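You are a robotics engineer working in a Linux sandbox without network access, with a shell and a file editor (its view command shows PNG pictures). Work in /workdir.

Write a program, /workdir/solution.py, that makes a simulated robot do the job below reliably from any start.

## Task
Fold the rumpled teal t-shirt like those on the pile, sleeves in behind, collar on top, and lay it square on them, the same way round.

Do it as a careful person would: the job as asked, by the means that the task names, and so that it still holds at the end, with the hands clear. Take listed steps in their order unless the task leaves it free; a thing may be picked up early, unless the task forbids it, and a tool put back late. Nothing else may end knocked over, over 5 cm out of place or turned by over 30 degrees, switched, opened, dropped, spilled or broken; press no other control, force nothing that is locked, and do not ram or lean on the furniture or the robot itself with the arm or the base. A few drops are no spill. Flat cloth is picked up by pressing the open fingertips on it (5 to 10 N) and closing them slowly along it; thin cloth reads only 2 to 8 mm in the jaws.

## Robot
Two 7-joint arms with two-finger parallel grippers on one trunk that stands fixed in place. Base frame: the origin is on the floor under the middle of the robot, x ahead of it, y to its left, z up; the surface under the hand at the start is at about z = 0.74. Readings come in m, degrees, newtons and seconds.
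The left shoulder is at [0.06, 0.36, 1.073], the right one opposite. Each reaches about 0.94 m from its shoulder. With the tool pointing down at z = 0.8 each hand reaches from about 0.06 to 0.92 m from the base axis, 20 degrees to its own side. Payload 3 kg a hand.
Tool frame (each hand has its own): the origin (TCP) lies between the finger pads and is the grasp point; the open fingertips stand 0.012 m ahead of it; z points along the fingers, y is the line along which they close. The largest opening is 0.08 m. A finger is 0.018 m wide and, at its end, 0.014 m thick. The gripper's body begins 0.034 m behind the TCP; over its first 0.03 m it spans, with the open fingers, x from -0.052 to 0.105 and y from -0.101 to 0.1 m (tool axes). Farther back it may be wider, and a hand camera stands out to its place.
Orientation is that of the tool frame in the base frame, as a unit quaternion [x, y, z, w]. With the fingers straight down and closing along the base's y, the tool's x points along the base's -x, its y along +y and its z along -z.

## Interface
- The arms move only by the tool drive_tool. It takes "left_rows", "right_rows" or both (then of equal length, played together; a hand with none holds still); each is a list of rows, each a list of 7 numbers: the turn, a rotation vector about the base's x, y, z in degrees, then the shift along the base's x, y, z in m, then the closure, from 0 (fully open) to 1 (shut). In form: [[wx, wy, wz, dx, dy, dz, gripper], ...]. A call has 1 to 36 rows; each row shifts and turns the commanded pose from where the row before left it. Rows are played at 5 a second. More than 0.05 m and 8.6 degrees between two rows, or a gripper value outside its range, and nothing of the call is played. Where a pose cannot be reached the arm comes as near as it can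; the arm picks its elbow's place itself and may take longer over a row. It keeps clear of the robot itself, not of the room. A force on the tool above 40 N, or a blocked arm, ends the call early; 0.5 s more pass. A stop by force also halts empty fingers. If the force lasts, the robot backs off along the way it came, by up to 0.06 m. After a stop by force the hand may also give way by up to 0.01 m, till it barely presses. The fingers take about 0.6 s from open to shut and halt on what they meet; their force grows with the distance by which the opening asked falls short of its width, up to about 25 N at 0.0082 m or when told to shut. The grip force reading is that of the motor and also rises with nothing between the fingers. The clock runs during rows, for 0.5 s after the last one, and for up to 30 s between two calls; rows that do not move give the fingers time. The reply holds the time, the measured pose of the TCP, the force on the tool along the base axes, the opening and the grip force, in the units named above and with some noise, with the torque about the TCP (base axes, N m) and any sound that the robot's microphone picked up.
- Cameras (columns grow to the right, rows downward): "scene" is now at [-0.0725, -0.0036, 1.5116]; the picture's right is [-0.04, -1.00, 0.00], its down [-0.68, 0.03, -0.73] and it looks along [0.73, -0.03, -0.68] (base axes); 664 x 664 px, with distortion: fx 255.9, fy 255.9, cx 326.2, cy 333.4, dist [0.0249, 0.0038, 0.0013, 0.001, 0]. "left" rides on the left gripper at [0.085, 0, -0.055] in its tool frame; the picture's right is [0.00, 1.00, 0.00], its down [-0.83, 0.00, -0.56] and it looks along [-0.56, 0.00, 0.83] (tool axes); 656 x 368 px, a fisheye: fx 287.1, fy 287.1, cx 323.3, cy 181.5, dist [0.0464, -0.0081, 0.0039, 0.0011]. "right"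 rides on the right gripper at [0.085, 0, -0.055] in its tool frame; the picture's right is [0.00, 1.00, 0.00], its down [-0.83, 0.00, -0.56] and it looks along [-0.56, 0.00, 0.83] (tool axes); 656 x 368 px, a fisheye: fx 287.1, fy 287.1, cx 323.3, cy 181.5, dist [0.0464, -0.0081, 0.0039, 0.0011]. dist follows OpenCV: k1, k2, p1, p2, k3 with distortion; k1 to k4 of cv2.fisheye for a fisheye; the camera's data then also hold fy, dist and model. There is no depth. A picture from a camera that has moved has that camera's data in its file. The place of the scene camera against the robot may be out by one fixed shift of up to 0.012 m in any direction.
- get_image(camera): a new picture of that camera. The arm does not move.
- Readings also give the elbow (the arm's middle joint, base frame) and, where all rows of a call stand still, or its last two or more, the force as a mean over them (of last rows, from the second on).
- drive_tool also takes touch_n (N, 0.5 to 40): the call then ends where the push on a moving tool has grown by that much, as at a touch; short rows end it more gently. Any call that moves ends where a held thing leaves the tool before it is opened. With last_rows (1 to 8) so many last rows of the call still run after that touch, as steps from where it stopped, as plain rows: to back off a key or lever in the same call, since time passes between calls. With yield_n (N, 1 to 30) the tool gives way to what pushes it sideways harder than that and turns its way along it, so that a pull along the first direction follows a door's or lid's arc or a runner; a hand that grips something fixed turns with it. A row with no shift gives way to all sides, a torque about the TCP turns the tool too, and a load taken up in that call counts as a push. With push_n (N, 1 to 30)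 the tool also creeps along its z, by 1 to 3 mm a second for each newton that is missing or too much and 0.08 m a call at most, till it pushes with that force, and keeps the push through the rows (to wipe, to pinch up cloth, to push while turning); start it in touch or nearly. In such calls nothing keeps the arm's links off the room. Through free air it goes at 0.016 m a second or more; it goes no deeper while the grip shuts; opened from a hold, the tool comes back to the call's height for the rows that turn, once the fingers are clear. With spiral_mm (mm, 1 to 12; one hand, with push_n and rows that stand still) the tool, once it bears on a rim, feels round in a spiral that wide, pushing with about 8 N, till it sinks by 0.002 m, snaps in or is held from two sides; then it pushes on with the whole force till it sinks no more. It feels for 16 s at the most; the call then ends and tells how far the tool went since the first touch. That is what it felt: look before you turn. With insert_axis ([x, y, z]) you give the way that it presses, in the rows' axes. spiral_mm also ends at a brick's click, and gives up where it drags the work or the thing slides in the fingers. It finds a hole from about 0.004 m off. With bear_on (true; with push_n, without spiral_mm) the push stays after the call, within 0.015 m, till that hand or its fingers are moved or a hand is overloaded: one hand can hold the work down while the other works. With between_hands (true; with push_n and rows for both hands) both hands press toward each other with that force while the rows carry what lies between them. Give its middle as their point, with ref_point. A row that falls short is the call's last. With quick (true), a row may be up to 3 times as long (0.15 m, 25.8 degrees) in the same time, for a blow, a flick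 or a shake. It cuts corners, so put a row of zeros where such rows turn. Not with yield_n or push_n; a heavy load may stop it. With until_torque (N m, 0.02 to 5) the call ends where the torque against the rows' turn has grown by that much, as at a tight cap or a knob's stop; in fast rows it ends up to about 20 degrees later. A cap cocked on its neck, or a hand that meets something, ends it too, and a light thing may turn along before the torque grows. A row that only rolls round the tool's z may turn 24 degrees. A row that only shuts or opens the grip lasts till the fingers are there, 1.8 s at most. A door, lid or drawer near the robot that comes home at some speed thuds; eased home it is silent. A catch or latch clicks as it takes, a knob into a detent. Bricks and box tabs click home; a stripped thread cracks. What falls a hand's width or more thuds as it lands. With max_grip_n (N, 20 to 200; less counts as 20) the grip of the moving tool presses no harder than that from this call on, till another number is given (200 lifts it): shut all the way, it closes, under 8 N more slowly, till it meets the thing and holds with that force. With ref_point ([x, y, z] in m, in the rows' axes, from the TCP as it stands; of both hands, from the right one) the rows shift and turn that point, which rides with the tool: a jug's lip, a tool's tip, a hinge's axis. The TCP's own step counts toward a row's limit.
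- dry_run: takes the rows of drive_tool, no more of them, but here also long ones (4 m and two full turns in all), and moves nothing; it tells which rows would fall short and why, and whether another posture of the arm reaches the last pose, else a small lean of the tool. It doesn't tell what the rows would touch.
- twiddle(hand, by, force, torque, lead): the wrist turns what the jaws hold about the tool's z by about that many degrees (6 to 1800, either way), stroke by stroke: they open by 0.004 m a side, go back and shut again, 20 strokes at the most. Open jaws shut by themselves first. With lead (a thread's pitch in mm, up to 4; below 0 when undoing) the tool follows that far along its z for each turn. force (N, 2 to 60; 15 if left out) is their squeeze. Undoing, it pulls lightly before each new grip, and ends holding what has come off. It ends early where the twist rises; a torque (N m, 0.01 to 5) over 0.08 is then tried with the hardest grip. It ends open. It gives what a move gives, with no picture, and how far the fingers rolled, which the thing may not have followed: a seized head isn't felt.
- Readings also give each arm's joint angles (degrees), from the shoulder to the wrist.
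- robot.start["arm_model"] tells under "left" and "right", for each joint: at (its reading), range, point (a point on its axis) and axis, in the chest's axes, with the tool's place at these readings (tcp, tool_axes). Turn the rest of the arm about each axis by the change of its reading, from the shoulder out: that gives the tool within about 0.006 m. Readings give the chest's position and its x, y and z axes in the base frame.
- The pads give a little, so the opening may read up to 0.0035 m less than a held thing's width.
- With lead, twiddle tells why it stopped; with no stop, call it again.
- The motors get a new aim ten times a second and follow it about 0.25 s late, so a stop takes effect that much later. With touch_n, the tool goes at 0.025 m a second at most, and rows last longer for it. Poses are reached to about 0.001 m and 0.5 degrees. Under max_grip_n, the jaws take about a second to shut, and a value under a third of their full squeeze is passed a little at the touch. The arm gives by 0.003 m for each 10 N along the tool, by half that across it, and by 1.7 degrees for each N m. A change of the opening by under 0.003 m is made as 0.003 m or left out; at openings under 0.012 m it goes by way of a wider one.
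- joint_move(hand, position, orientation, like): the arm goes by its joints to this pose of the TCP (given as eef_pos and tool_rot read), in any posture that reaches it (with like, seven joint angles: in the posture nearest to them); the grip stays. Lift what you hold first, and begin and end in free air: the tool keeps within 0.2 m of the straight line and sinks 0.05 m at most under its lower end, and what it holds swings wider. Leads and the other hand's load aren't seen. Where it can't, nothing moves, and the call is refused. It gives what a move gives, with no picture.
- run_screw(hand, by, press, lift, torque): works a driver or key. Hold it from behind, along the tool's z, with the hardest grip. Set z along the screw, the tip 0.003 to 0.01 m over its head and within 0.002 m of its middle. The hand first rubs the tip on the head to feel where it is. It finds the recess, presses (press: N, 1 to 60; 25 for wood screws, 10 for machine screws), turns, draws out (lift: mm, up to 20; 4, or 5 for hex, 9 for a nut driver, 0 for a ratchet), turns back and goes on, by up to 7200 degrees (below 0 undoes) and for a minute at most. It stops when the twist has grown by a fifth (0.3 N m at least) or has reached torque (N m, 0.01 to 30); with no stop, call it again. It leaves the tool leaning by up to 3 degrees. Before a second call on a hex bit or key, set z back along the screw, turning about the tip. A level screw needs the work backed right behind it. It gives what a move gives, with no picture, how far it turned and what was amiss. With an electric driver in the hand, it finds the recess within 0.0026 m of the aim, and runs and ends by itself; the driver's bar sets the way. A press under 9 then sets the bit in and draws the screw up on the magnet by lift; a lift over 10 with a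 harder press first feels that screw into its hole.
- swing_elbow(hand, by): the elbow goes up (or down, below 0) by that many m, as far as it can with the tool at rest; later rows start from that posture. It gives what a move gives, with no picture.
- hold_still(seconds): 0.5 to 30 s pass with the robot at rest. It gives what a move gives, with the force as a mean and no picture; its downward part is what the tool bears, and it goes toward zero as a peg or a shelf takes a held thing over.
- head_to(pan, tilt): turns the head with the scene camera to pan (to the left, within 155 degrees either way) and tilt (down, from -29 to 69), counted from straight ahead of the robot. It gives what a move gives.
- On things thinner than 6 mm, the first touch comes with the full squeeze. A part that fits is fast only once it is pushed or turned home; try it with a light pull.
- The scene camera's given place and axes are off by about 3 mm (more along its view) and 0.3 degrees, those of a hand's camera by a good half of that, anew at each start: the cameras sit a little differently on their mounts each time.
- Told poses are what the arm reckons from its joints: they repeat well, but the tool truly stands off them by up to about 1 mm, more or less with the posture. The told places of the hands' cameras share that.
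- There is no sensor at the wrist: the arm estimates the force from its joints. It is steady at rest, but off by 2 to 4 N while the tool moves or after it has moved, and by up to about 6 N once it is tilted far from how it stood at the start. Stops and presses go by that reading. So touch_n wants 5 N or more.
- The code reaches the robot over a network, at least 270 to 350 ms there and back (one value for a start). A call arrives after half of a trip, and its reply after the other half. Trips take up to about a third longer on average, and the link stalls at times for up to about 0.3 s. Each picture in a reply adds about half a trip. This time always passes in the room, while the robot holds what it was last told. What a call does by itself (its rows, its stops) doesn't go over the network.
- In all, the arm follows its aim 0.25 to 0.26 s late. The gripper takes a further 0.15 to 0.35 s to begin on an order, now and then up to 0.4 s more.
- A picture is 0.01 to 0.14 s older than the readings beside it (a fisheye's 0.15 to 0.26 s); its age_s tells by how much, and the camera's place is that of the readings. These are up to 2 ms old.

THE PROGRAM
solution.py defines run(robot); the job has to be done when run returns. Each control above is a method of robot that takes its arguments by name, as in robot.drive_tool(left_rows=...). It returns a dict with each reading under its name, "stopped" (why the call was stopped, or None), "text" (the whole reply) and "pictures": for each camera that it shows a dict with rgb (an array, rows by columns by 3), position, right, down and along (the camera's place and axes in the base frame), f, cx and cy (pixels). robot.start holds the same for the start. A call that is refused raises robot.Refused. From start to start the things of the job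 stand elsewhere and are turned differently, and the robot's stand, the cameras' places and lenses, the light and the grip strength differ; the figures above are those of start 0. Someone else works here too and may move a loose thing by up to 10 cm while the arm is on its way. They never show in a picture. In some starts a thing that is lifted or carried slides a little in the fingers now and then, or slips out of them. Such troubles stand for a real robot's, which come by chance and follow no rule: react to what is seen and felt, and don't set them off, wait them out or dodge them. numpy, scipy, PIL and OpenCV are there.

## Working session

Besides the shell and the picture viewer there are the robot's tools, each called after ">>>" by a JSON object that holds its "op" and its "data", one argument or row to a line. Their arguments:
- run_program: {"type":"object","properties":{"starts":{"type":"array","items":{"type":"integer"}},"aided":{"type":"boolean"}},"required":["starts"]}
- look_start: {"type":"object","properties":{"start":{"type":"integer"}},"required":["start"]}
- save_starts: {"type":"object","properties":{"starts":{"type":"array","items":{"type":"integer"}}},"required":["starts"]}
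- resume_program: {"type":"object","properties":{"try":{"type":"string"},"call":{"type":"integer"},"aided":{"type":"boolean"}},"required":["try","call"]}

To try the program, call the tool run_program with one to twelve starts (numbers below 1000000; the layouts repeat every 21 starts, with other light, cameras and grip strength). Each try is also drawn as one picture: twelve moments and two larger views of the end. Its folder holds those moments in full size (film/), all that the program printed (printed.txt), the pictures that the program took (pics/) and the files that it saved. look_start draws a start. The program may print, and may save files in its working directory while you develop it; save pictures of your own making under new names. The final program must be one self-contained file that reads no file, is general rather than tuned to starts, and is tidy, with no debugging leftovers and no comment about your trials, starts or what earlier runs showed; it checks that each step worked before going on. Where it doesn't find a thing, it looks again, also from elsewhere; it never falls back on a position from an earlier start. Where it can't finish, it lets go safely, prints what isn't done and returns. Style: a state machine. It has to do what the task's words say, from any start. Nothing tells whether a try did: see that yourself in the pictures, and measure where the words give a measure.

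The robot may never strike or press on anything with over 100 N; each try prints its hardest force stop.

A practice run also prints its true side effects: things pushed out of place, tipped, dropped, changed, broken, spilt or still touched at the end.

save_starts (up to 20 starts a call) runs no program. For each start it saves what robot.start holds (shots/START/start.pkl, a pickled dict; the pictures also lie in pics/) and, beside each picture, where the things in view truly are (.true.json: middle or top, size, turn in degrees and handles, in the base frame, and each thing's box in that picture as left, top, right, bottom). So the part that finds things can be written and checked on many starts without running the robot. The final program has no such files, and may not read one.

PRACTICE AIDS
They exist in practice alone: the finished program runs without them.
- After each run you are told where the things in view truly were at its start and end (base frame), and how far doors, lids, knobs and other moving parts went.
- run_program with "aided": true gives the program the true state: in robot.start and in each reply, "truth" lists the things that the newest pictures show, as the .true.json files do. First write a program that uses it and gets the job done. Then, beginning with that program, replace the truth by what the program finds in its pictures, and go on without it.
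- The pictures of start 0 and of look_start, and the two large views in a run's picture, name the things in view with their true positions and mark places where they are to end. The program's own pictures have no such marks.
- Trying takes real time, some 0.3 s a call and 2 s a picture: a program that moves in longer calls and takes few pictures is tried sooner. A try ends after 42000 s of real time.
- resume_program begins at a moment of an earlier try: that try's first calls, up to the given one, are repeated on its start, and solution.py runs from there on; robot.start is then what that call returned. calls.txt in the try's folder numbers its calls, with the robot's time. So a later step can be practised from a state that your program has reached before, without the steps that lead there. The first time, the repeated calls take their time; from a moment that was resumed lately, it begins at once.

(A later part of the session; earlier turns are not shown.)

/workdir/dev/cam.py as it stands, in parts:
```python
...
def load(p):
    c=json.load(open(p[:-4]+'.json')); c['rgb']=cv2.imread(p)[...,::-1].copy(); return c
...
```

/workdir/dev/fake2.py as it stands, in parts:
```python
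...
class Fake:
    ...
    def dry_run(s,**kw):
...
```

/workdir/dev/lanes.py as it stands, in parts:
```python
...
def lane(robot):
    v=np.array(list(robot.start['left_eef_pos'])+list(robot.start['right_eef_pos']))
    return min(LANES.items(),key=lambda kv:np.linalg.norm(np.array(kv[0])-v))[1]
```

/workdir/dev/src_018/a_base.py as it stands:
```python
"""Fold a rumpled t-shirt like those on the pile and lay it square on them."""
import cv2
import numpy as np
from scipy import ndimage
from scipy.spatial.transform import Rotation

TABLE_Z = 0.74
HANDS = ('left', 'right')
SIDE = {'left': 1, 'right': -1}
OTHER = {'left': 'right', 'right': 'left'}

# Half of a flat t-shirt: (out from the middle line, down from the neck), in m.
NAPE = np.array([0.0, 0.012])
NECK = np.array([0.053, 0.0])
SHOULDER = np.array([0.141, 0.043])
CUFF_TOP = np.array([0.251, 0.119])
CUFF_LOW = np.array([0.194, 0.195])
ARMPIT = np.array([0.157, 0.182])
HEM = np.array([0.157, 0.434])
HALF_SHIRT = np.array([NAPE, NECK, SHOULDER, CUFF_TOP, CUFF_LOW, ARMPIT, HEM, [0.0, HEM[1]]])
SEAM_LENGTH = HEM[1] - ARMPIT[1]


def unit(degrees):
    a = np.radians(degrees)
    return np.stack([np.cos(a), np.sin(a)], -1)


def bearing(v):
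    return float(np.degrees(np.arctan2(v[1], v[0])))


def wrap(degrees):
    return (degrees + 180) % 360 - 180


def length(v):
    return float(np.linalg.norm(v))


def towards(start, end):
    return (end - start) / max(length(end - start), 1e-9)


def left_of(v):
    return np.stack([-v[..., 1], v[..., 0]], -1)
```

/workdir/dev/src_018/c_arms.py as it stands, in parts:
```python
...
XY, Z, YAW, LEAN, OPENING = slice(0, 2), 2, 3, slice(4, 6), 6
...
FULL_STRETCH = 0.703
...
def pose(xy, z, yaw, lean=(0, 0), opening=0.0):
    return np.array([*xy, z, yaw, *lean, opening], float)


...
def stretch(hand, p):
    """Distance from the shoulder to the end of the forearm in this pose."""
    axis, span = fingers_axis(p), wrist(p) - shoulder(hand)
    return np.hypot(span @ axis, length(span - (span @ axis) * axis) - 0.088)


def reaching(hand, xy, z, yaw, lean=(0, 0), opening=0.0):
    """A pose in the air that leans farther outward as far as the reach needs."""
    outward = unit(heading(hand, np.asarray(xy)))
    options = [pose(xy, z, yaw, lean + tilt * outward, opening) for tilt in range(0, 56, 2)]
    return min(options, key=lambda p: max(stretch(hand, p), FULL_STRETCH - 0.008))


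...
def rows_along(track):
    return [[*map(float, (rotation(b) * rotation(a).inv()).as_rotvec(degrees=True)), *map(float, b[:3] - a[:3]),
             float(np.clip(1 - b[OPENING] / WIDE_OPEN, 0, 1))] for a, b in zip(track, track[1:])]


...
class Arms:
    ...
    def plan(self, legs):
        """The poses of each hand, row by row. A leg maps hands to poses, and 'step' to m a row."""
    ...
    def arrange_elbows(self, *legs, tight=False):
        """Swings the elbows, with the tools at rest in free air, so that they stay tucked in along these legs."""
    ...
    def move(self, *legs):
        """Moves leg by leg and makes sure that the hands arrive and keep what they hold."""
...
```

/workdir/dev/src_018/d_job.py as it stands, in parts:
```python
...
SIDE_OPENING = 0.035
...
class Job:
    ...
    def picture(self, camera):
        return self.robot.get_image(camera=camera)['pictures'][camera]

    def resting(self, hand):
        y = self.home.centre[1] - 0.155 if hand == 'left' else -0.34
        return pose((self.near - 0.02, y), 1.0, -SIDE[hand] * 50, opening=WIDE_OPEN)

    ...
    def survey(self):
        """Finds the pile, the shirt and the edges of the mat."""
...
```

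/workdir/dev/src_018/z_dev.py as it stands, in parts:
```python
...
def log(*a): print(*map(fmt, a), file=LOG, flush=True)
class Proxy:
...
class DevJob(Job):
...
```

View /workdir/dev/o.png

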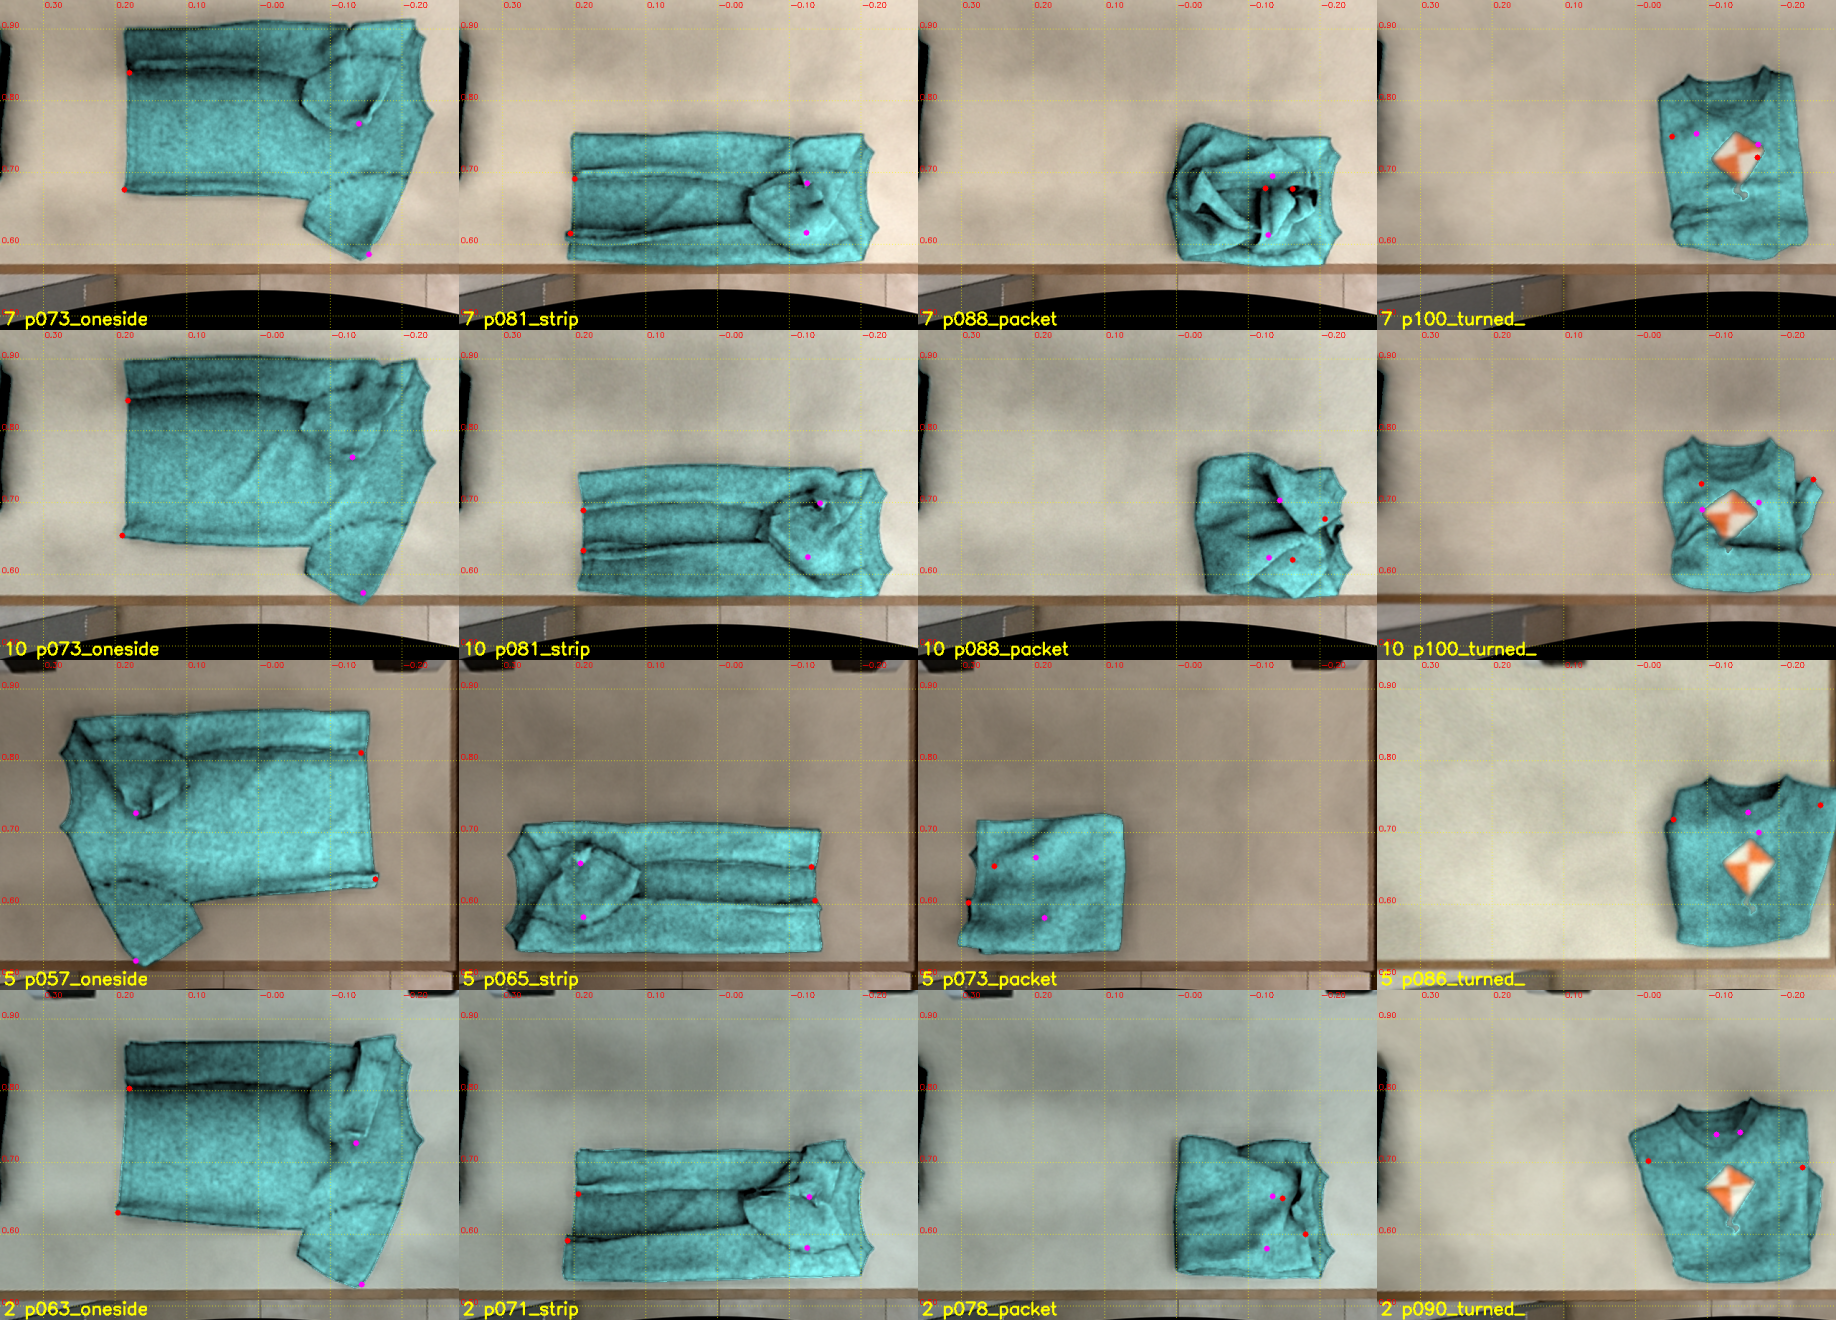

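```bash
cd /workdir/dev; python3 - <<'E'
import json,glob
for k in (0,1,3,4,5,7,10):
    print('==',k)
    for f in sorted(glob.glob(f'../runs/018_start{k}/p*.json')):
        if any(t in f for t in('fetch_pile','over_left','verify')):
            T=json.load(open(f))['truth']
            print(f.split('/')[-1][:20],[(o['centre'][:2],o['yaw']) for o in T if 'folded' in o['name']],[(o['centre'],o.get('size')) for o in T if 'teal' in o['name']] if 'fetch' not in f else '')
E
for k in 0 7; do awk '/state lay_on_pile/,0' ../runs/018_start$k/log.txt | cut -c1-330 | head -28; done; for k in 1 4 2; do awk '/state lay_on_pile/,0' ../runs/018_start$k/log.txt | grep '^   c' | cut -c1-150 | sed -n '2,8p'; done
```

```text
== 0
p086_fetch_pile_left [([0.801, 0.487], -89.0), ([0.799, 0.49], -91.0)] 
p093_fetch_pile_left [([0.712, 0.154], -85.0), ([0.714, 0.161], -87.0)] 
p110_over_left.json [([0.712, 0.154], -85.0), ([0.714, 0.161], -87.0)] [([0.698, 0.148, 0.795], None)]
== 1
p099_fetch_pile_left [([0.751, 0.537], -89.0), ([0.749, 0.54], -91.0)] 
p106_fetch_pile_left [([0.685, 0.21], -87.0), ([0.686, 0.216], -89.0)] 
p121_over_left.json [([0.685, 0.21], -87.0), ([0.686, 0.216], -89.0)] [([0.658, 0.209, 0.795], None)]
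p126_verify_left.jso [([0.74, 0.536], -87.0), ([0.741, 0.537], -88.0)] [([0.714, 0.535, 0.795], None)]
p128_verify_left.jso [] [([0.714, 0.535, 0.795], None)]
== 3
p087_fetch_pile_left [([0.751, 0.537], -89.0), ([0.749, 0.54], -91.0)] 
p094_fetch_pile_left [([0.677, 0.208], -88.0), ([0.679, 0.214], -89.0)] 
p109_over_left.json [([0.677, 0.208], -88.0), ([0.679, 0.214], -89.0)] [([0.66, 0.197, 0.792], None)]
p114_verify_left.jso [([0.725, 0.542], -76.0), ([0.724, 0.532], -76.0)] [([0.714, 0.523, 0.79], None)]
p116_verify_left.jso [] [([0.714, 0.523, 0.79], None)]
== 4
p099_fetch_pile_left [([0.751, 0.537], -89.0), ([0.749, 0.54], -91.0)] 
p106_fetch_pile_left [([0.681, 0.205], -87.0), ([0.683, 0.211], -89.0)] 
p120_over_left.json [([0.681, 0.205], -87.0), ([0.683, 0.211], -89.0)] [([0.659, 0.205, 0.795], None)]
p125_verify_left.jso [([0.74, 0.533], -86.0), ([0.741, 0.536], -88.0)] [([0.718, 0.533, 0.795], None)]
p127_verify_left.jso [] [([0.718, 0.533, 0.795], None)]
== 5
p089_fetch_pile_left [([0.751, 0.487], -89.0), ([0.749, 0.49], -91.0)] 
p096_fetch_pile_left [([0.687, 0.155], -87.0), ([0.69, 0.161], -89.0)] 
p113_over_left.json [([0.687, 0.155], -87.0), ([0.69, 0.161], -89.0)] [([0.684, 0.146, 0.793], None)]
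p118_verify_left.jso [([0.733, 0.492], -79.0), ([0.733, 0.493], -81.0)] [([0.735, 0.48, 0.791], None)]
p120_verify_left.jso [] [([0.735, 0.48, 0.791], None)]
== 7
p103_fetch_pile_left [([0.801, 0.437], -89.0), ([0.799, 0.44], -91.0)] 
p109_fetch_pile_left [([0.713, 0.148], -85.0), ([0.715, 0.156], -87.0)] 
== 10
p103_fetch_pile_left [([0.801, 0.437], -89.0), ([0.799, 0.44], -91.0)] 
p109_fetch_pile_left [([0.719, 0.148], -82.0), ([0.72, 0.159], -84.0)] 
state lay_on_pile
carry [0.605,-0.069,0.755,-91.737,-0.597,-19.688,0.04] [0.601,-0.225,0.755,88.263,0.615,20.294,0.04] [0.843,0.241,1.035,-85.255,23.647,-18.936,0.0] [0.856,0.086,1.035,94.745,43.024,33.63,0.0]
   c96 t=247.8 r=7344 l[0.55,0.329,0.999] F[-1,0,0] w80.0 r[0.68,-0.147,1.099] F[0,0,1] w80.0 q3 -21 45 ey 0.37 joint  
   c97 t=250.2 r=7350 l[0.55,0.329,1.0] F[-1,0,0] w80.0 r[0.68,-0.146,1.1] F[0,0,1] w80.0 q3 -20 2 ey 0.37 joint  
   c99 t=254.2 r=7365 l[0.605,-0.069,0.79] F[-1,0,1] w40.0 r[0.601,-0.225,0.79] F[1,0,0] w40.0 q3 4 21 ey 0.20   
   c100 t=256.7 r=7414 l[0.606,-0.07,0.761] F[-1,0,2] w40.0 r[0.6,-0.225,0.791] F[0,1,1] w40.0 q3 5 21 ey 0.20  TOUCH 
   c101 t=259.5 r=7489 l[0.605,-0.069,0.761] F[0,-1,1] w40.0 r[0.601,-0.225,0.759] F[0,1,3] w40.0 q3 5 21 ey 0.20  TOUCH 
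   c102 t=261.6 r=7550 l[0.605,-0.069,0.76] F[0,0,2] w6.8 r[0.602,-0.225,0.759] F[2,-1,5] w6.0 q3 5 21 ey 0.20   
   c103 t=264.5 r=7632 l[0.665,-0.07,1.034] F[0,0,-1] w6.6 r[0.66,-0.226,1.034] F[0,1,0] w5.4 q3 -1 20 ey 0.23   
lifted
   c104 pic p104_lifted_scene (0.11)
   c105 t=269.6 r=7761 l[0.843,0.241,1.035] F[-1,1,-1] w6.4 r[0.856,0.084,1.035] F[0,-1,0] w5.2 q3 -5 13 ey 0.32   
over
   c106 pic p106_over_scene (0.11)
   c107 t=276.4 r=7881 l[0.589,0.221,0.874] F[-2,0,0] w30.4 r[0.602,0.065,0.873] F[-1,1,0] w30.2 q3 33 8 ey 0.35   
   c108 t=279.0 r=7887 l[0.589,0.22,0.875] F[-1,0,0] w30.4 r[0.601,0.065,0.873] F[-1,0,1] w30.2 q3 8 8 ey 0.31 joint  
   c109 t=282.5 r=7895 l[0.697,0.122,1.05] F[-1,0,-1] w80.0 r[0.549,-0.34,0.999] F[-1,0,2] w80.0 q3 -33 -8 ey 0.23   
   c110 pic p110_over_left (0.31)
state return_pile
   c111 t=284.2 r=7901 l[0.697,0.122,1.05] F[-1,0,-1] w80.0 r[0.549,-0.339,0.999] F[-1,1,2] w80.0 q3 -33 -8 ey 0.23   
   c112 t=287.3 r=7909 l[0.714,0.039,0.907] F[0,-1,1] w80.0 r[0.549,-0.339,0.999] F[-2,0,0] w80.0 q3 -25 -8 ey 0.17   
   c113 t=288.7 r=7913 l[0.714,0.039,0.906] F[-1,-1,0] w80.0 r[0.549,-0.339,0.999] F[-1,0,0] w80.0 q3 -25 -8 ey 0.18 joint  
   c114 t=289.8 r=7915 l[0.714,0.038,0.9] F[0,-1,1] w80.0 r[0.549,-0.339,0.999] F[-1,0,0] w80.0 q3 -25 -8 ey 0.17   
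interrupted the left hand fell short by 0.335 m
state recover
state inspect
   c115 t=293.1 r=7922 l[0.68,0.0,1.1] F[0,0,0] w80.0 r[0.548,-0.339,0.999] F[-1,0,0] w80.0 q3 -27 -8 ey 0.20   
   c116 pic p116_laid_left (0.31)
state lay_on_pile
carry [0.601,-0.077,0.755,-83.002,2.585,-21.06,0.06] [0.618,-0.22,0.755,96.998,-2.288,18.642,0.06] [0.891,0.239,1.047,-84.351,23.959,-18.717,0.0] [0.905,0.095,1.047,95.649,53.479,39.106,0.0]
   c112 t=273.6 r=7709 l[0.552,0.282,1.0] F[0,2,0] w79.7 r[0.68,-0.149,1.099] F[0,0,-3] w79.9 q3 -30 8 ey 0.36 joint  
   c113 t=275.9 r=7713 l[0.552,0.283,1.0] F[-1,1,-1] w79.7 r[0.682,-0.15,1.1] F[-1,0,-3] w79.9 q3 -30 -34 ey 0.36 joint  
dry c114 right hand would fall short: row 17 (row 17: the arm is stretched; short by 0.019 m and 3.0 degrees; another posture of the arm reaches the last pose)
dry c115 right hand would fall short: row 17, 18 (row 17: the arm is stretched; short by 0.02 m and 3.0 degrees; another posture of the arm reaches the last pose)
state return_pile
   c116 t=278.9 r=7723 l[0.552,0.283,1.0] F[0,0,-1] w79.7 r[0.552,-0.34,1.0] F[-1,0,0] w79.9 q3 -30 -38 ey 0.36   
   c117 t=281.5 r=7729 l[0.71,0.039,0.896] F[1,1,0] w79.7 r[0.552,-0.339,1.0] F[0,1,-2] w79.9 q3 -18 -38 ey 0.17   
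   c118 t=283.8 r=7734 l[0.71,0.039,0.896] F[0,2,2] w79.7 r[0.552,-0.34,1.0] F[-2,0,-3] w79.9 q3 -63 -38 ey 0.16 joint  
   c119 t=285.3 r=7737 l[0.71,0.038,0.892] F[0,2,0] w79.7 r[0.552,-0.339,1.0] F[-2,0,-3] w79.9 q3 -59 -38 ey 0.17   
interrupted the left hand fell short by 0.291 m
state recover
   c120 t=287.8 r=7743 l[0.708,0.04,0.951] F[2,1,0] w29.8 r[0.552,-0.339,1.0] F[-1,0,-2] w79.9 q3 -56 -38 ey 0.18   
state inspect
   c121 t=291.2 r=7750 l[0.682,0.0,1.1] F[0,0,1] w79.7 r[0.552,-0.339,1.0] F[-2,-1,-2] w79.9 q3 -38 -38 ey 0.19   
   c122 pic p122_loose_left (0.31)
state choose
stage loose area 0.04518 print True
state return_pile
   c123 t=292.8 r=7756 l[0.682,-0.0,1.1] F[0,0,1] w79.7 r[0.552,-0.34,1.0] F[-2,-1,-2] w79.9 q3 -38 -38 ey 0.19   
   c124 t=295.6 r=7762 l[0.707,0.017,0.957] F[-1,0,0] w79.7 r[0.552,-0.34,1.0] F[-1,1,-3] w79.9 q3 -31 -38 ey 0.17   
interrupted the left hand fell short by 0.069 m
state recover
state inspect
   c125 t=298.2 r=7767 l[0.682,-0.001,1.1] F[1,2,-1] w79.7 r[0.552,-0.339,1.0] F[0,0,-2] w79.9 q3 -30 -38 ey 0.20   
   c126 pic p126_loose_left (0.31)
state choose
   c111 t=281.9 r=8104 l[0.56,-0.014,0.762] F[1,-1,4] w59.7 r[0.55,-0.161,0.789] F[0,-1,-1] w61.6 q3 12 21 ey 0.23  TOUCH 
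   c112 t=284.3 r=8157 l[0.558,-0.013,0.763] F[2,-1,3] w60.1 r[0.55,-0.161,0.762] F[0,-1,3] w61.6 q3 12 22 ey 0.24  TOUCH 
   c113 t=287.3 r=8229 l[0.559,-0.013,0.762] F[2,-2,5] w7.8 r[0.55,-0.16,0.761] F[0,-1,5] w7.8 q3 13 21 ey 0.24   
   c114 t=289.9 r=8287 l[0.618,-0.016,1.02] F[2,-2,-1] w7.8 r[0.61,-0.163,1.02] F[0,-1,-1] w7.8 q3 8 16 ey 0.28   
   c115 pic p115_lifted_scene (0.09)
   c116 t=294.9 r=8396 l[0.824,0.292,1.021] F[2,-1,0] w7.4 r[0.832,0.147,1.02] F[0,-3,-1] w7.4 q3 1 11 ey 0.35   
   c117 pic p117_over_scene (0.12)
   c111 t=281.0 r=7932 l[0.53,-0.013,0.764] F[0,0,1] w61.5 r[0.535,-0.161,0.788] F[-1,-2,-2] w58.9 q3 15 26 ey 0.24  TOUCH 
   c112 t=283.4 r=7979 l[0.529,-0.013,0.764] F[1,0,1] w61.5 r[0.536,-0.161,0.761] F[-1,-2,0] w58.9 q3 15 25 ey 0.24  TOUCH 
   c113 t=285.4 r=8036 l[0.53,-0.013,0.763] F[1,1,2] w8.5 r[0.536,-0.161,0.761] F[0,-1,3] w9.0 q3 15 25 ey 0.24   
   c114 t=288.3 r=8127 l[0.588,-0.01,1.028] F[2,1,-2] w8.5 r[0.595,-0.159,1.028] F[-1,-2,-2] w8.7 q3 7 24 ey 0.28   
   c115 pic p115_lifted_scene (0.08)
   c116 t=293.3 r=8252 l[0.828,0.287,1.028] F[0,1,0] w8.5 r[0.837,0.137,1.029] F[-2,0,-1] w8.4 q3 -2 29 ey 0.35   
   c117 pic p117_over_scene (0.09)
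   c104 t=257.5 r=7079 l[0.527,-0.085,0.791] F[0,-1,3] w29.9 r[0.561,-0.242,0.789] F[-1,-2,0] w30.1 q3 12 19 ey 0.20   
   c105 t=260.0 r=7118 l[0.528,-0.085,0.76] F[3,0,4] w29.9 r[0.561,-0.243,0.789] F[-1,-2,0] w30.1 q3 13 19 ey 0.20  TOUCH 
   c106 t=262.7 r=7182 l[0.527,-0.085,0.761] F[3,-1,3] w29.9 r[0.562,-0.243,0.757] F[0,-3,4] w29.9 q3 13 19 ey 0.20  TOUCH 
   c107 t=264.7 r=7244 l[0.528,-0.084,0.759] F[2,-1,4] w0.0 r[0.563,-0.243,0.756] F[-1,-3,5] w2.0 q3 13 19 ey 0.20   
   c108 t=267.7 r=7330 l[0.527,-0.085,0.818] F[4,1,2] w30.1 r[0.561,-0.243,0.814] F[0,-3,0] w30.1 q3 11 20 ey 0.21   
   c109 t=269.7 r=7334 l[0.527,-0.084,0.878] F[2,0,3] w30.1 r[0.561,-0.243,0.874] F[0,-3,0] w30.1 q3 9 21 ey 0.23   
   c110 t=273.3 r=7341 l[0.502,0.283,0.999] F[3,0,4] w79.9 r[0.631,-0.15,1.1] F[0,-2,-1] w79.9 q3 -9 12 ey 0.37   
```

```bash
cd /workdir/dev; for k in 0 3 5 6 1 4 8 2 7 10 11; do echo "== $k"; tac ../runs/018_start$k/log.txt | awk '/^one side/{f=1} f&&/^(try|sides)/{print; n++} n==2{exit}' | tac | cut -c1-200;  tac ../runs/018_start$k/log.txt | awk '/^one side/{f=1} f&&/^state fold_far/{getline; print; exit}' | cut -c1-120; done; python3 top.py 018 4 330 0:44 3:44 5:44 6:43 1:56 4:56 8:59 11:51 6:56 6:69 6:82 9:60
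```

```text
== 0
try -72.3 left False [0.578,0.129,0.755,-77.192,0.0,-0.0,0.035] [0.724,-0.161,0.755,102.808,-0.0,0.0,0.035] 0.3202
sides (([0.549,0.158] [0.658,-0.158] True))
   c49 t=124.0 r=4347 l[0.579,0.129,0.755] F[0,1,4] w2.6 r[0.724,-0.16,0.754] F[1,-1,5] w2.8 q3 3 9 ey 0.27   
== 3
try -78.53 left False [0.541,0.175,0.755,-81.53,0.0,-0.0,0.035] [0.659,-0.135,0.755,98.47,-0.0,0.0,0.035] 0.3321
sides (([0.527,0.164] [0.636,-0.16] True))
   c49 t=123.8 r=4296 l[0.54,0.175,0.755] F[-1,0,3] w3.3 r[0.66,-0.134,0.755] F[-2,0,2] w3.6 q3 -3 11 ey 0.27   
== 5
try -72.27 left False [0.541,0.148,0.755,-77.921,0.0,-0.0,0.035] [0.682,-0.14,0.755,102.079,-0.0,0.0,0.035] 0.3188
sides (([0.515,0.157] [0.628,-0.162] True))
   c49 t=120.9 r=4450 l[0.542,0.146,0.755] F[2,1,4] w3.1 r[0.683,-0.14,0.756] F[0,1,5] w5.9 q3 8 11 ey 0.29   
== 6
try -75.98 left False [0.571,0.143,0.755,-79.835,0.0,-0.0,0.035] [0.7,-0.16,0.755,100.165,-0.0,0.0,0.035] 0.3278
sides (([0.559,0.16] [0.676,-0.154] True))
   c74 t=175.3 r=6110 l[0.572,0.144,0.755] F[1,0,5] w3.4 r[0.699,-0.16,0.755] F[-1,1,6] w3.4 q3 8 10 ey 0.29   
== 1
try -76.45 right False [0.642,0.234,0.755,-95.186,-0.0,-0.0,0.035] [0.541,-0.068,0.755,84.814,0.0,0.0,0.035] 0.3165
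sides (([0.529,-0.096] [0.62,0.234] True))
   c61 t=155.2 r=5407 l[0.64,0.235,0.754] F[1,-1,5] w3.1 r[0.54,-0.068,0.755] F[1,0,4] w5.9 q3 10 13 ey 0.34   
== 4
try -78.13 right False [0.646,0.22,0.755,-92.706,-0.0,-0.0,0.035] [0.554,-0.088,0.755,87.294,0.0,0.0,0.035] 0.3215
sides (([0.535,-0.105] [0.616,0.222] True))
   c61 t=155.7 r=5092 l[0.646,0.22,0.755] F[0,2,4] w3.2 r[0.555,-0.089,0.755] F[2,2,3] w2.8 q3 10 13 ey 0.33   
== 8
try -79.21 right False [0.642,0.178,0.755,-93.026,-0.0,-0.0,0.035] [0.548,-0.134,0.755,86.974,0.0,0.0,0.035] 0.3259
sides (([0.528,-0.138] [0.632,0.192] True))
   c64 t=156.2 r=4846 l[0.641,0.178,0.755] F[-2,0,3] w3.5 r[0.549,-0.135,0.755] F[-2,0,5] w2.9 q3 4 11 ey 0.29   
== 2
try -80.15 right False [0.64,0.174,0.755,-93.225,-0.0,-0.0,0.035] [0.546,-0.142,0.755,86.775,0.0,0.0,0.035] 0.3292
sides (([0.527,-0.137] [0.632,0.198] True))
   c55 t=135.4 r=4193 l[0.638,0.173,0.755] F[2,1,8] w3.4 r[0.546,-0.142,0.755] F[0,-2,3] w2.9 q3 4 6 ey 0.29   
== 7
try -75.47 right False [0.691,0.172,0.755,-93.418,-0.0,-0.0,0.035] [0.594,-0.129,0.755,86.582,0.0,0.0,0.035] 0.3165
sides (([0.58,-0.144] [0.676,0.186] True))
   c65 t=158.6 r=5061 l[0.691,0.173,0.755] F[0,3,2] w5.4 r[0.594,-0.129,0.755] F[0,2,2] w3.4 q3 3 12 ey 0.29   
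== 10
try -78.76 right False [0.673,0.173,0.755,-92.09,-0.0,-0.0,0.035] [0.581,-0.14,0.755,87.91,0.0,0.0,0.035] 0.326
sides (([0.56,-0.143] [0.654,0.188] True))
   c65 t=159.7 r=5084 l[0.673,0.174,0.755] F[-1,1,3] w2.5 r[0.581,-0.139,0.755] F[0,0,6] w2.3 q3 -3 11 ey 0.27   
== 11
try -79.16 right False [0.685,0.17,0.755,-93.273,-0.0,-0.0,0.035] [0.59,-0.144,0.755,86.727,0.0,0.0,0.035] 0.3285
sides (([0.565,-0.131] [0.674,0.202] True))
   c56 t=134.3 r=4439 l[0.684,0.17,0.756] F[-1,0,3] w3.2 r[0.59,-0.145,0.755] F[-2,-1,4] w3.2 q3 1 10 ey 0.28   
12
```

View /workdir/dev/o.png

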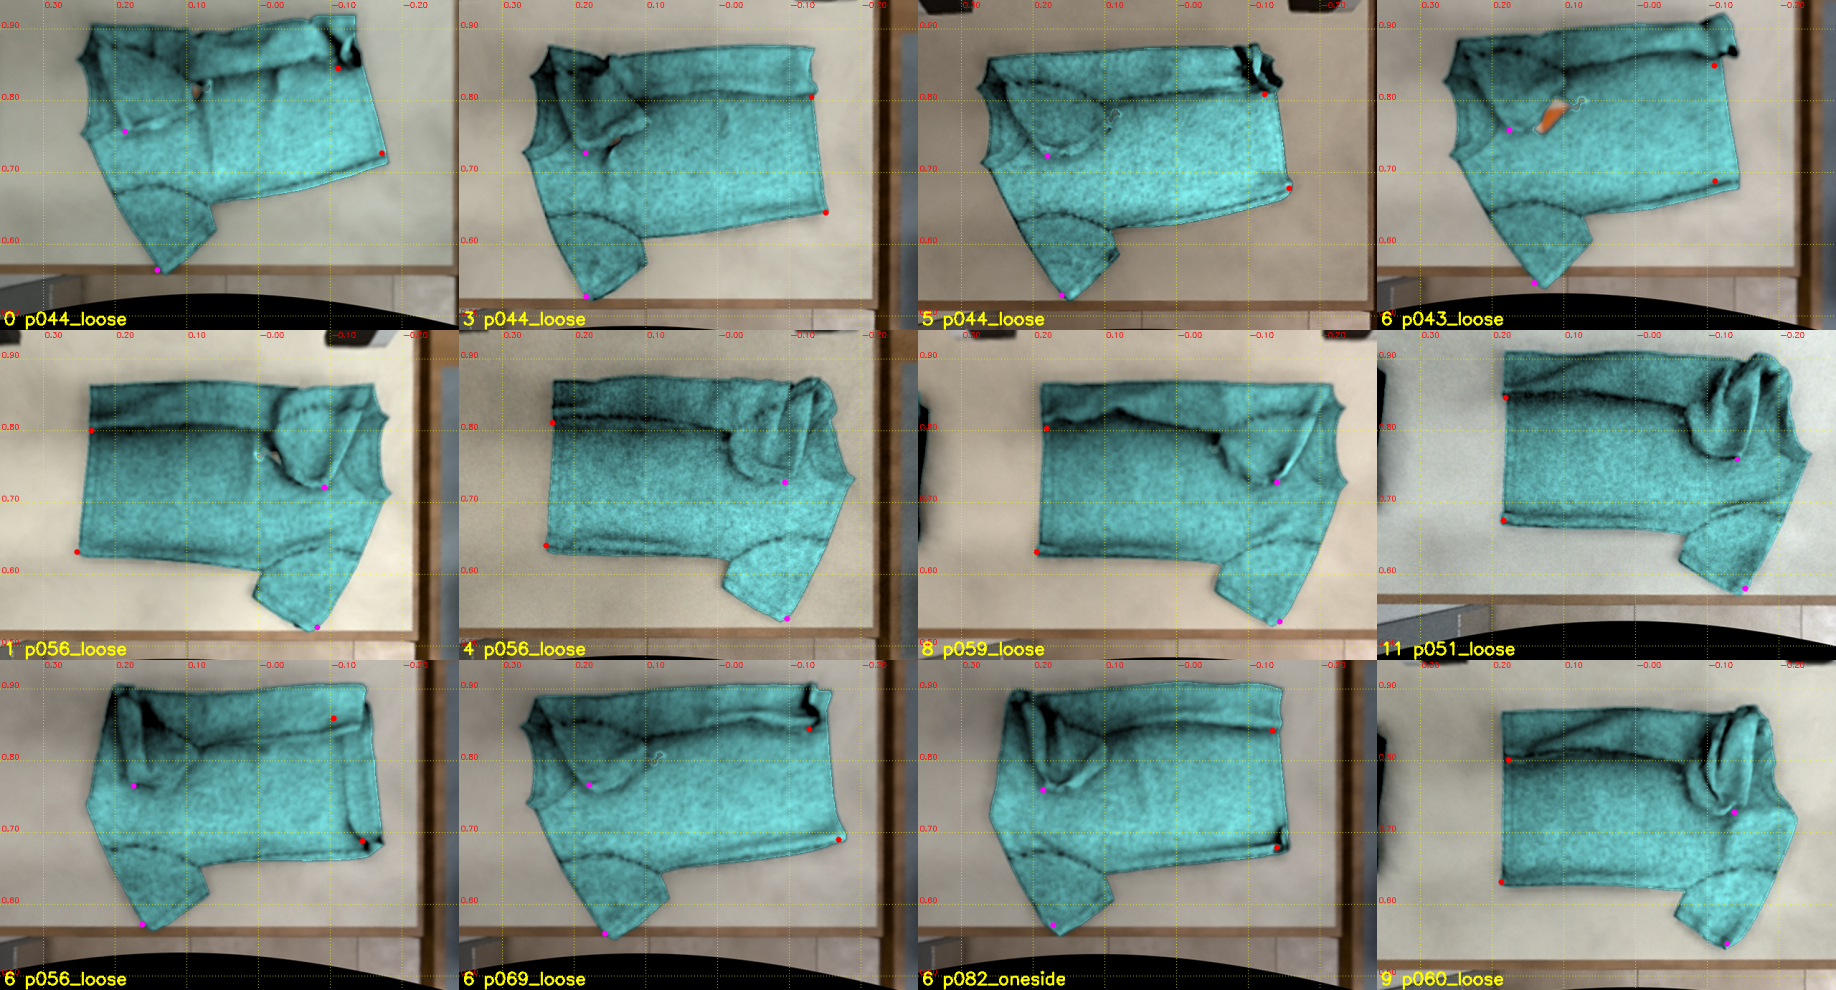

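```bash
cd /workdir/dev; cat > e10.py <<'E'
def run(robot):
    k = lane(robot); job = DevJob(Proxy(robot)); job.survey(); arms = job.arms
    x0 = max(job.near + 0.012, 0.545) + 0.018; span = 0.125
    def pair(y, z, nx, ny, fy, pinch):
        far = np.array([x0 + span, y])
        opts = [pose(far, z, -180, (t, fy), SIDE_OPENING) for t in range(-10, 32, 2)]
        f = min(opts, key=lambda p: max(stretch('left', p), FULL_STRETCH - 0.008)) if pinch else reaching('left', far, z, -180, (-10, fy), SIDE_OPENING)
        return {'left': f, 'right': reaching('right', (x0, y), z, 0, (nx, ny), SIDE_OPENING)}
    def dry(*legs):
        tracks = arms.plan(legs); count = len(tracks['left']); picks = np.unique(np.linspace(0, count - 1, 14).round().astype(int))
        t = robot.dry_run(**{h + '_rows': rows_along([tr[i] for i in picks]) for h, tr in tracks.items()})['text']
        return 'ok' if 'every row is in reach' in t else t[:170]
    arms.move({h: job.resting(h) for h in HANDS})
    mid = pair(0.05, 0.88, 36, 0, 0, True)
    log('mid', dry(mid)); arms.arrange_elbows(mid); arms.move(mid)
    for y in (0.23, 0.28):
        for nx in (30, 37, 45):
            for ny, fy in ((0, 0), (12, 0), (12, -12), (0, -25), (-15, -25)):
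                p = pair(y, 0.756 if y < 0.25 else 0.785, nx, ny, fy, True)
                log(y, nx, ny, fy, p['right'][LEAN], dry(p))
    for y in (-0.12, -0.16, -0.2):
        for nx in (30, 37, 45):
            for pinch in (True, False):
                p = pair(y, 0.756 if pinch else 0.785, nx, 0 if pinch else 20, 0, pinch)
                log(y, nx, pinch, p['left'][LEAN], dry(p))
    for y, ny, fy, pinch in ((0.23, 0, 0, True), (0.05, 0, 0, False), (-0.19, 20, 0, False), (-0.12, 0, 0, True), (0.27, 0, -25, False)):
        p = pair(y, 0.85, 40, ny, fy, pinch)
        try: arms.move(p); log('moved', y, arms.reading['left_joint angles'], arms.reading['right_joint angles'])
        except Exception as e: log('fail', y, e)
        job.robot.tag = 'inline'; job.picture('scene')
E
cat src/a_base.py src/b_vision.py src/c_arms.py src/d_job.py src/z_dev.py lanes.py vary.py e10.py > ../solution.py; cat t4.py
```

```text
import sys,glob,re
from cam import *
ns={}; exec(open('src/a_base.py').read()+open('src/b_vision.py').read(),ns)
for run in sys.argv[1:]:
  for k in range(12):
    try: L=open(f'/workdir/runs/{run}_start{k}/log.txt').read()
    except Exception: continue
    m=re.search(r'pile \[([\d.]+),([\d.]+)\]',L); py=float(m[2])
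    for f in sorted(glob.glob(f'/workdir/runs/{run}_start{k}/p[0-9]*_left.png'))[3:]:
        n=os.path.basename(f)[:-9]
        if not re.search('spread|loose|oneside',n): continue
        c=load(f); v=ns['TopView'](c,0.745); sh=v.cloths((ns['GRID'][...,1]<py-0.11))[0]
        sides=ns['find_sides'](sh); tri=ns['side_of_triangle'](sh) if 'spread' in n else []
        T=[o for o in c['truth'] if 'lies_open' in o][0]; own=np.array([v for kk,v in T.items() if 'own' in kk][0])[:,:2]
        out=[]
        for s in sides or tri:
            ang=360*len(sh.around(s.hem,0.04))*4e-6/(np.pi*0.0016)
            out.append('%s ang %.0f seam %.3f err %.3f %.3f %s'%('S' if sides else 'T',ang,np.linalg.norm(s.hem-s.frame.to_table(ns['ARMPIT'])),np.linalg.norm(own[:2]-s.hem,axis=1).min(),np.linalg.norm(own[2:]-s.cuff,axis=1).min(),s.smooth))
        print(run,k,n,out)
```

>>> {"op": "run_program", "data": {
  "starts": [2,6],
  "aided": true
}}

```text
start 2: the program ran to its end; ended at 49 s after 66 calls; force stops 0; side effects: none; picture: runs/019_start2/film.png
truly, at the start (base frame, m): teal school t-shirt middle [0.709, -0.014, 0.766], its own corners (two of the hem, then the upper outer ends) [[0.724, -0.025, 0.741], [0.707, 0.04, 0.741], [0.695, 0.08, 0.745], [0.753, -0.102, 0.741]], the middle of its top edge [0.739, 0.097, 0.741], 24% lying open; suede brush middle [0.533, -0.425, 0.76], turned 0.0 degrees; folded school t-shirt middle [0.751, 0.437, 0.771], turned -89.0 degrees; label feeder middle [0.744, -0.49, 0.777], turned -90.0 degrees; folded school t-shirt middle [0.749, 0.44, 0.75], turned -91.0 degrees; bootlace box middle [0.583, -0.52, 0.755], turned -5.0 degrees
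truly, at the end (base frame, m): teal school t-shirt middle [0.709, -0.014, 0.766], its own corners (two of the hem, then the upper outer ends) [[0.724, -0.025, 0.741], [0.707, 0.04, 0.741], [0.695, 0.08, 0.745], [0.753, -0.102, 0.741]], the middle of its top edge [0.739, 0.097, 0.741], 24% lying open; folded school t-shirt middle [0.751, 0.437, 0.771], turned -89.0 degrees; folded school t-shirt middle [0.749, 0.44, 0.75], turned -91.0 degrees
truly, parts that move: small brown carton left bottom flap turns from 90 (shut) to 0 (open) degrees: 0 at the start, 0 to 0 on the way, 0 at the end; small brown carton left wall turns from 90 (shut) to 0 (open) degrees: 2 at the start, 2 to 2 on the way, 2 at the end

start 6: the program ran to its end; ended at 46 s after 65 calls; force stops 0; side effects: none; picture: runs/019_start6/film.png
truly, at the start (base frame, m): teal school t-shirt middle [0.727, 0.164, 0.766], its own corners (two of the hem, then the upper outer ends) [[0.744, 0.157, 0.741], [0.714, 0.216, 0.741], [0.695, 0.254, 0.745], [0.788, 0.087, 0.741]], the middle of its top edge [0.734, 0.279, 0.741], 24% lying open; suede brush middle [0.583, -0.325, 0.76], turned 0.0 degrees; label feeder middle [0.794, -0.39, 0.777], turned -90.0 degrees; bootlace box middle [0.633, -0.42, 0.755], turned -5.0 degrees; folded school t-shirt middle [0.801, 0.537, 0.771], turned -89.0 degrees; dubbin pot middle [0.533, -0.42, 0.762], turned -80.0 degrees
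truly, at the end (base frame, m): teal school t-shirt middle [0.727, 0.164, 0.766], its own corners (two of the hem, then the upper outer ends) [[0.744, 0.157, 0.741], [0.714, 0.216, 0.741], [0.695, 0.254, 0.745], [0.788, 0.087, 0.741]], the middle of its top edge [0.734, 0.279, 0.741], 24% lying open; folded school t-shirt middle [0.801, 0.537, 0.771], turned -89.0 degrees; folded school t-shirt middle [0.799, 0.54, 0.75], turned -91.0 degrees
truly, parts that move: small brown carton left bottom flap turns from 90 (shut) to 0 (open) degrees: 0 at the start, 0 to 0 on the way, 0 at the end; small brown carton left wall turns from 90 (shut) to 0 (open) degrees: 2 at the start, 2 to 2 on the way, 2 at the end; small brown carton front bottom flap turns from 90 (shut) to 0 (open) degrees: 0 at the start, 0 to 0 on the way, 0 at the end; small brown carton left top flap turns from 90 (shut) to 0 (open) degrees: 0 at the start, 0 to 0 on the way, 0 at the end; small brown carton front top flap turns from 90 (shut) to 0 (open) degrees: 0 at the start, 0 to 0 on the way, 0 at the end
```

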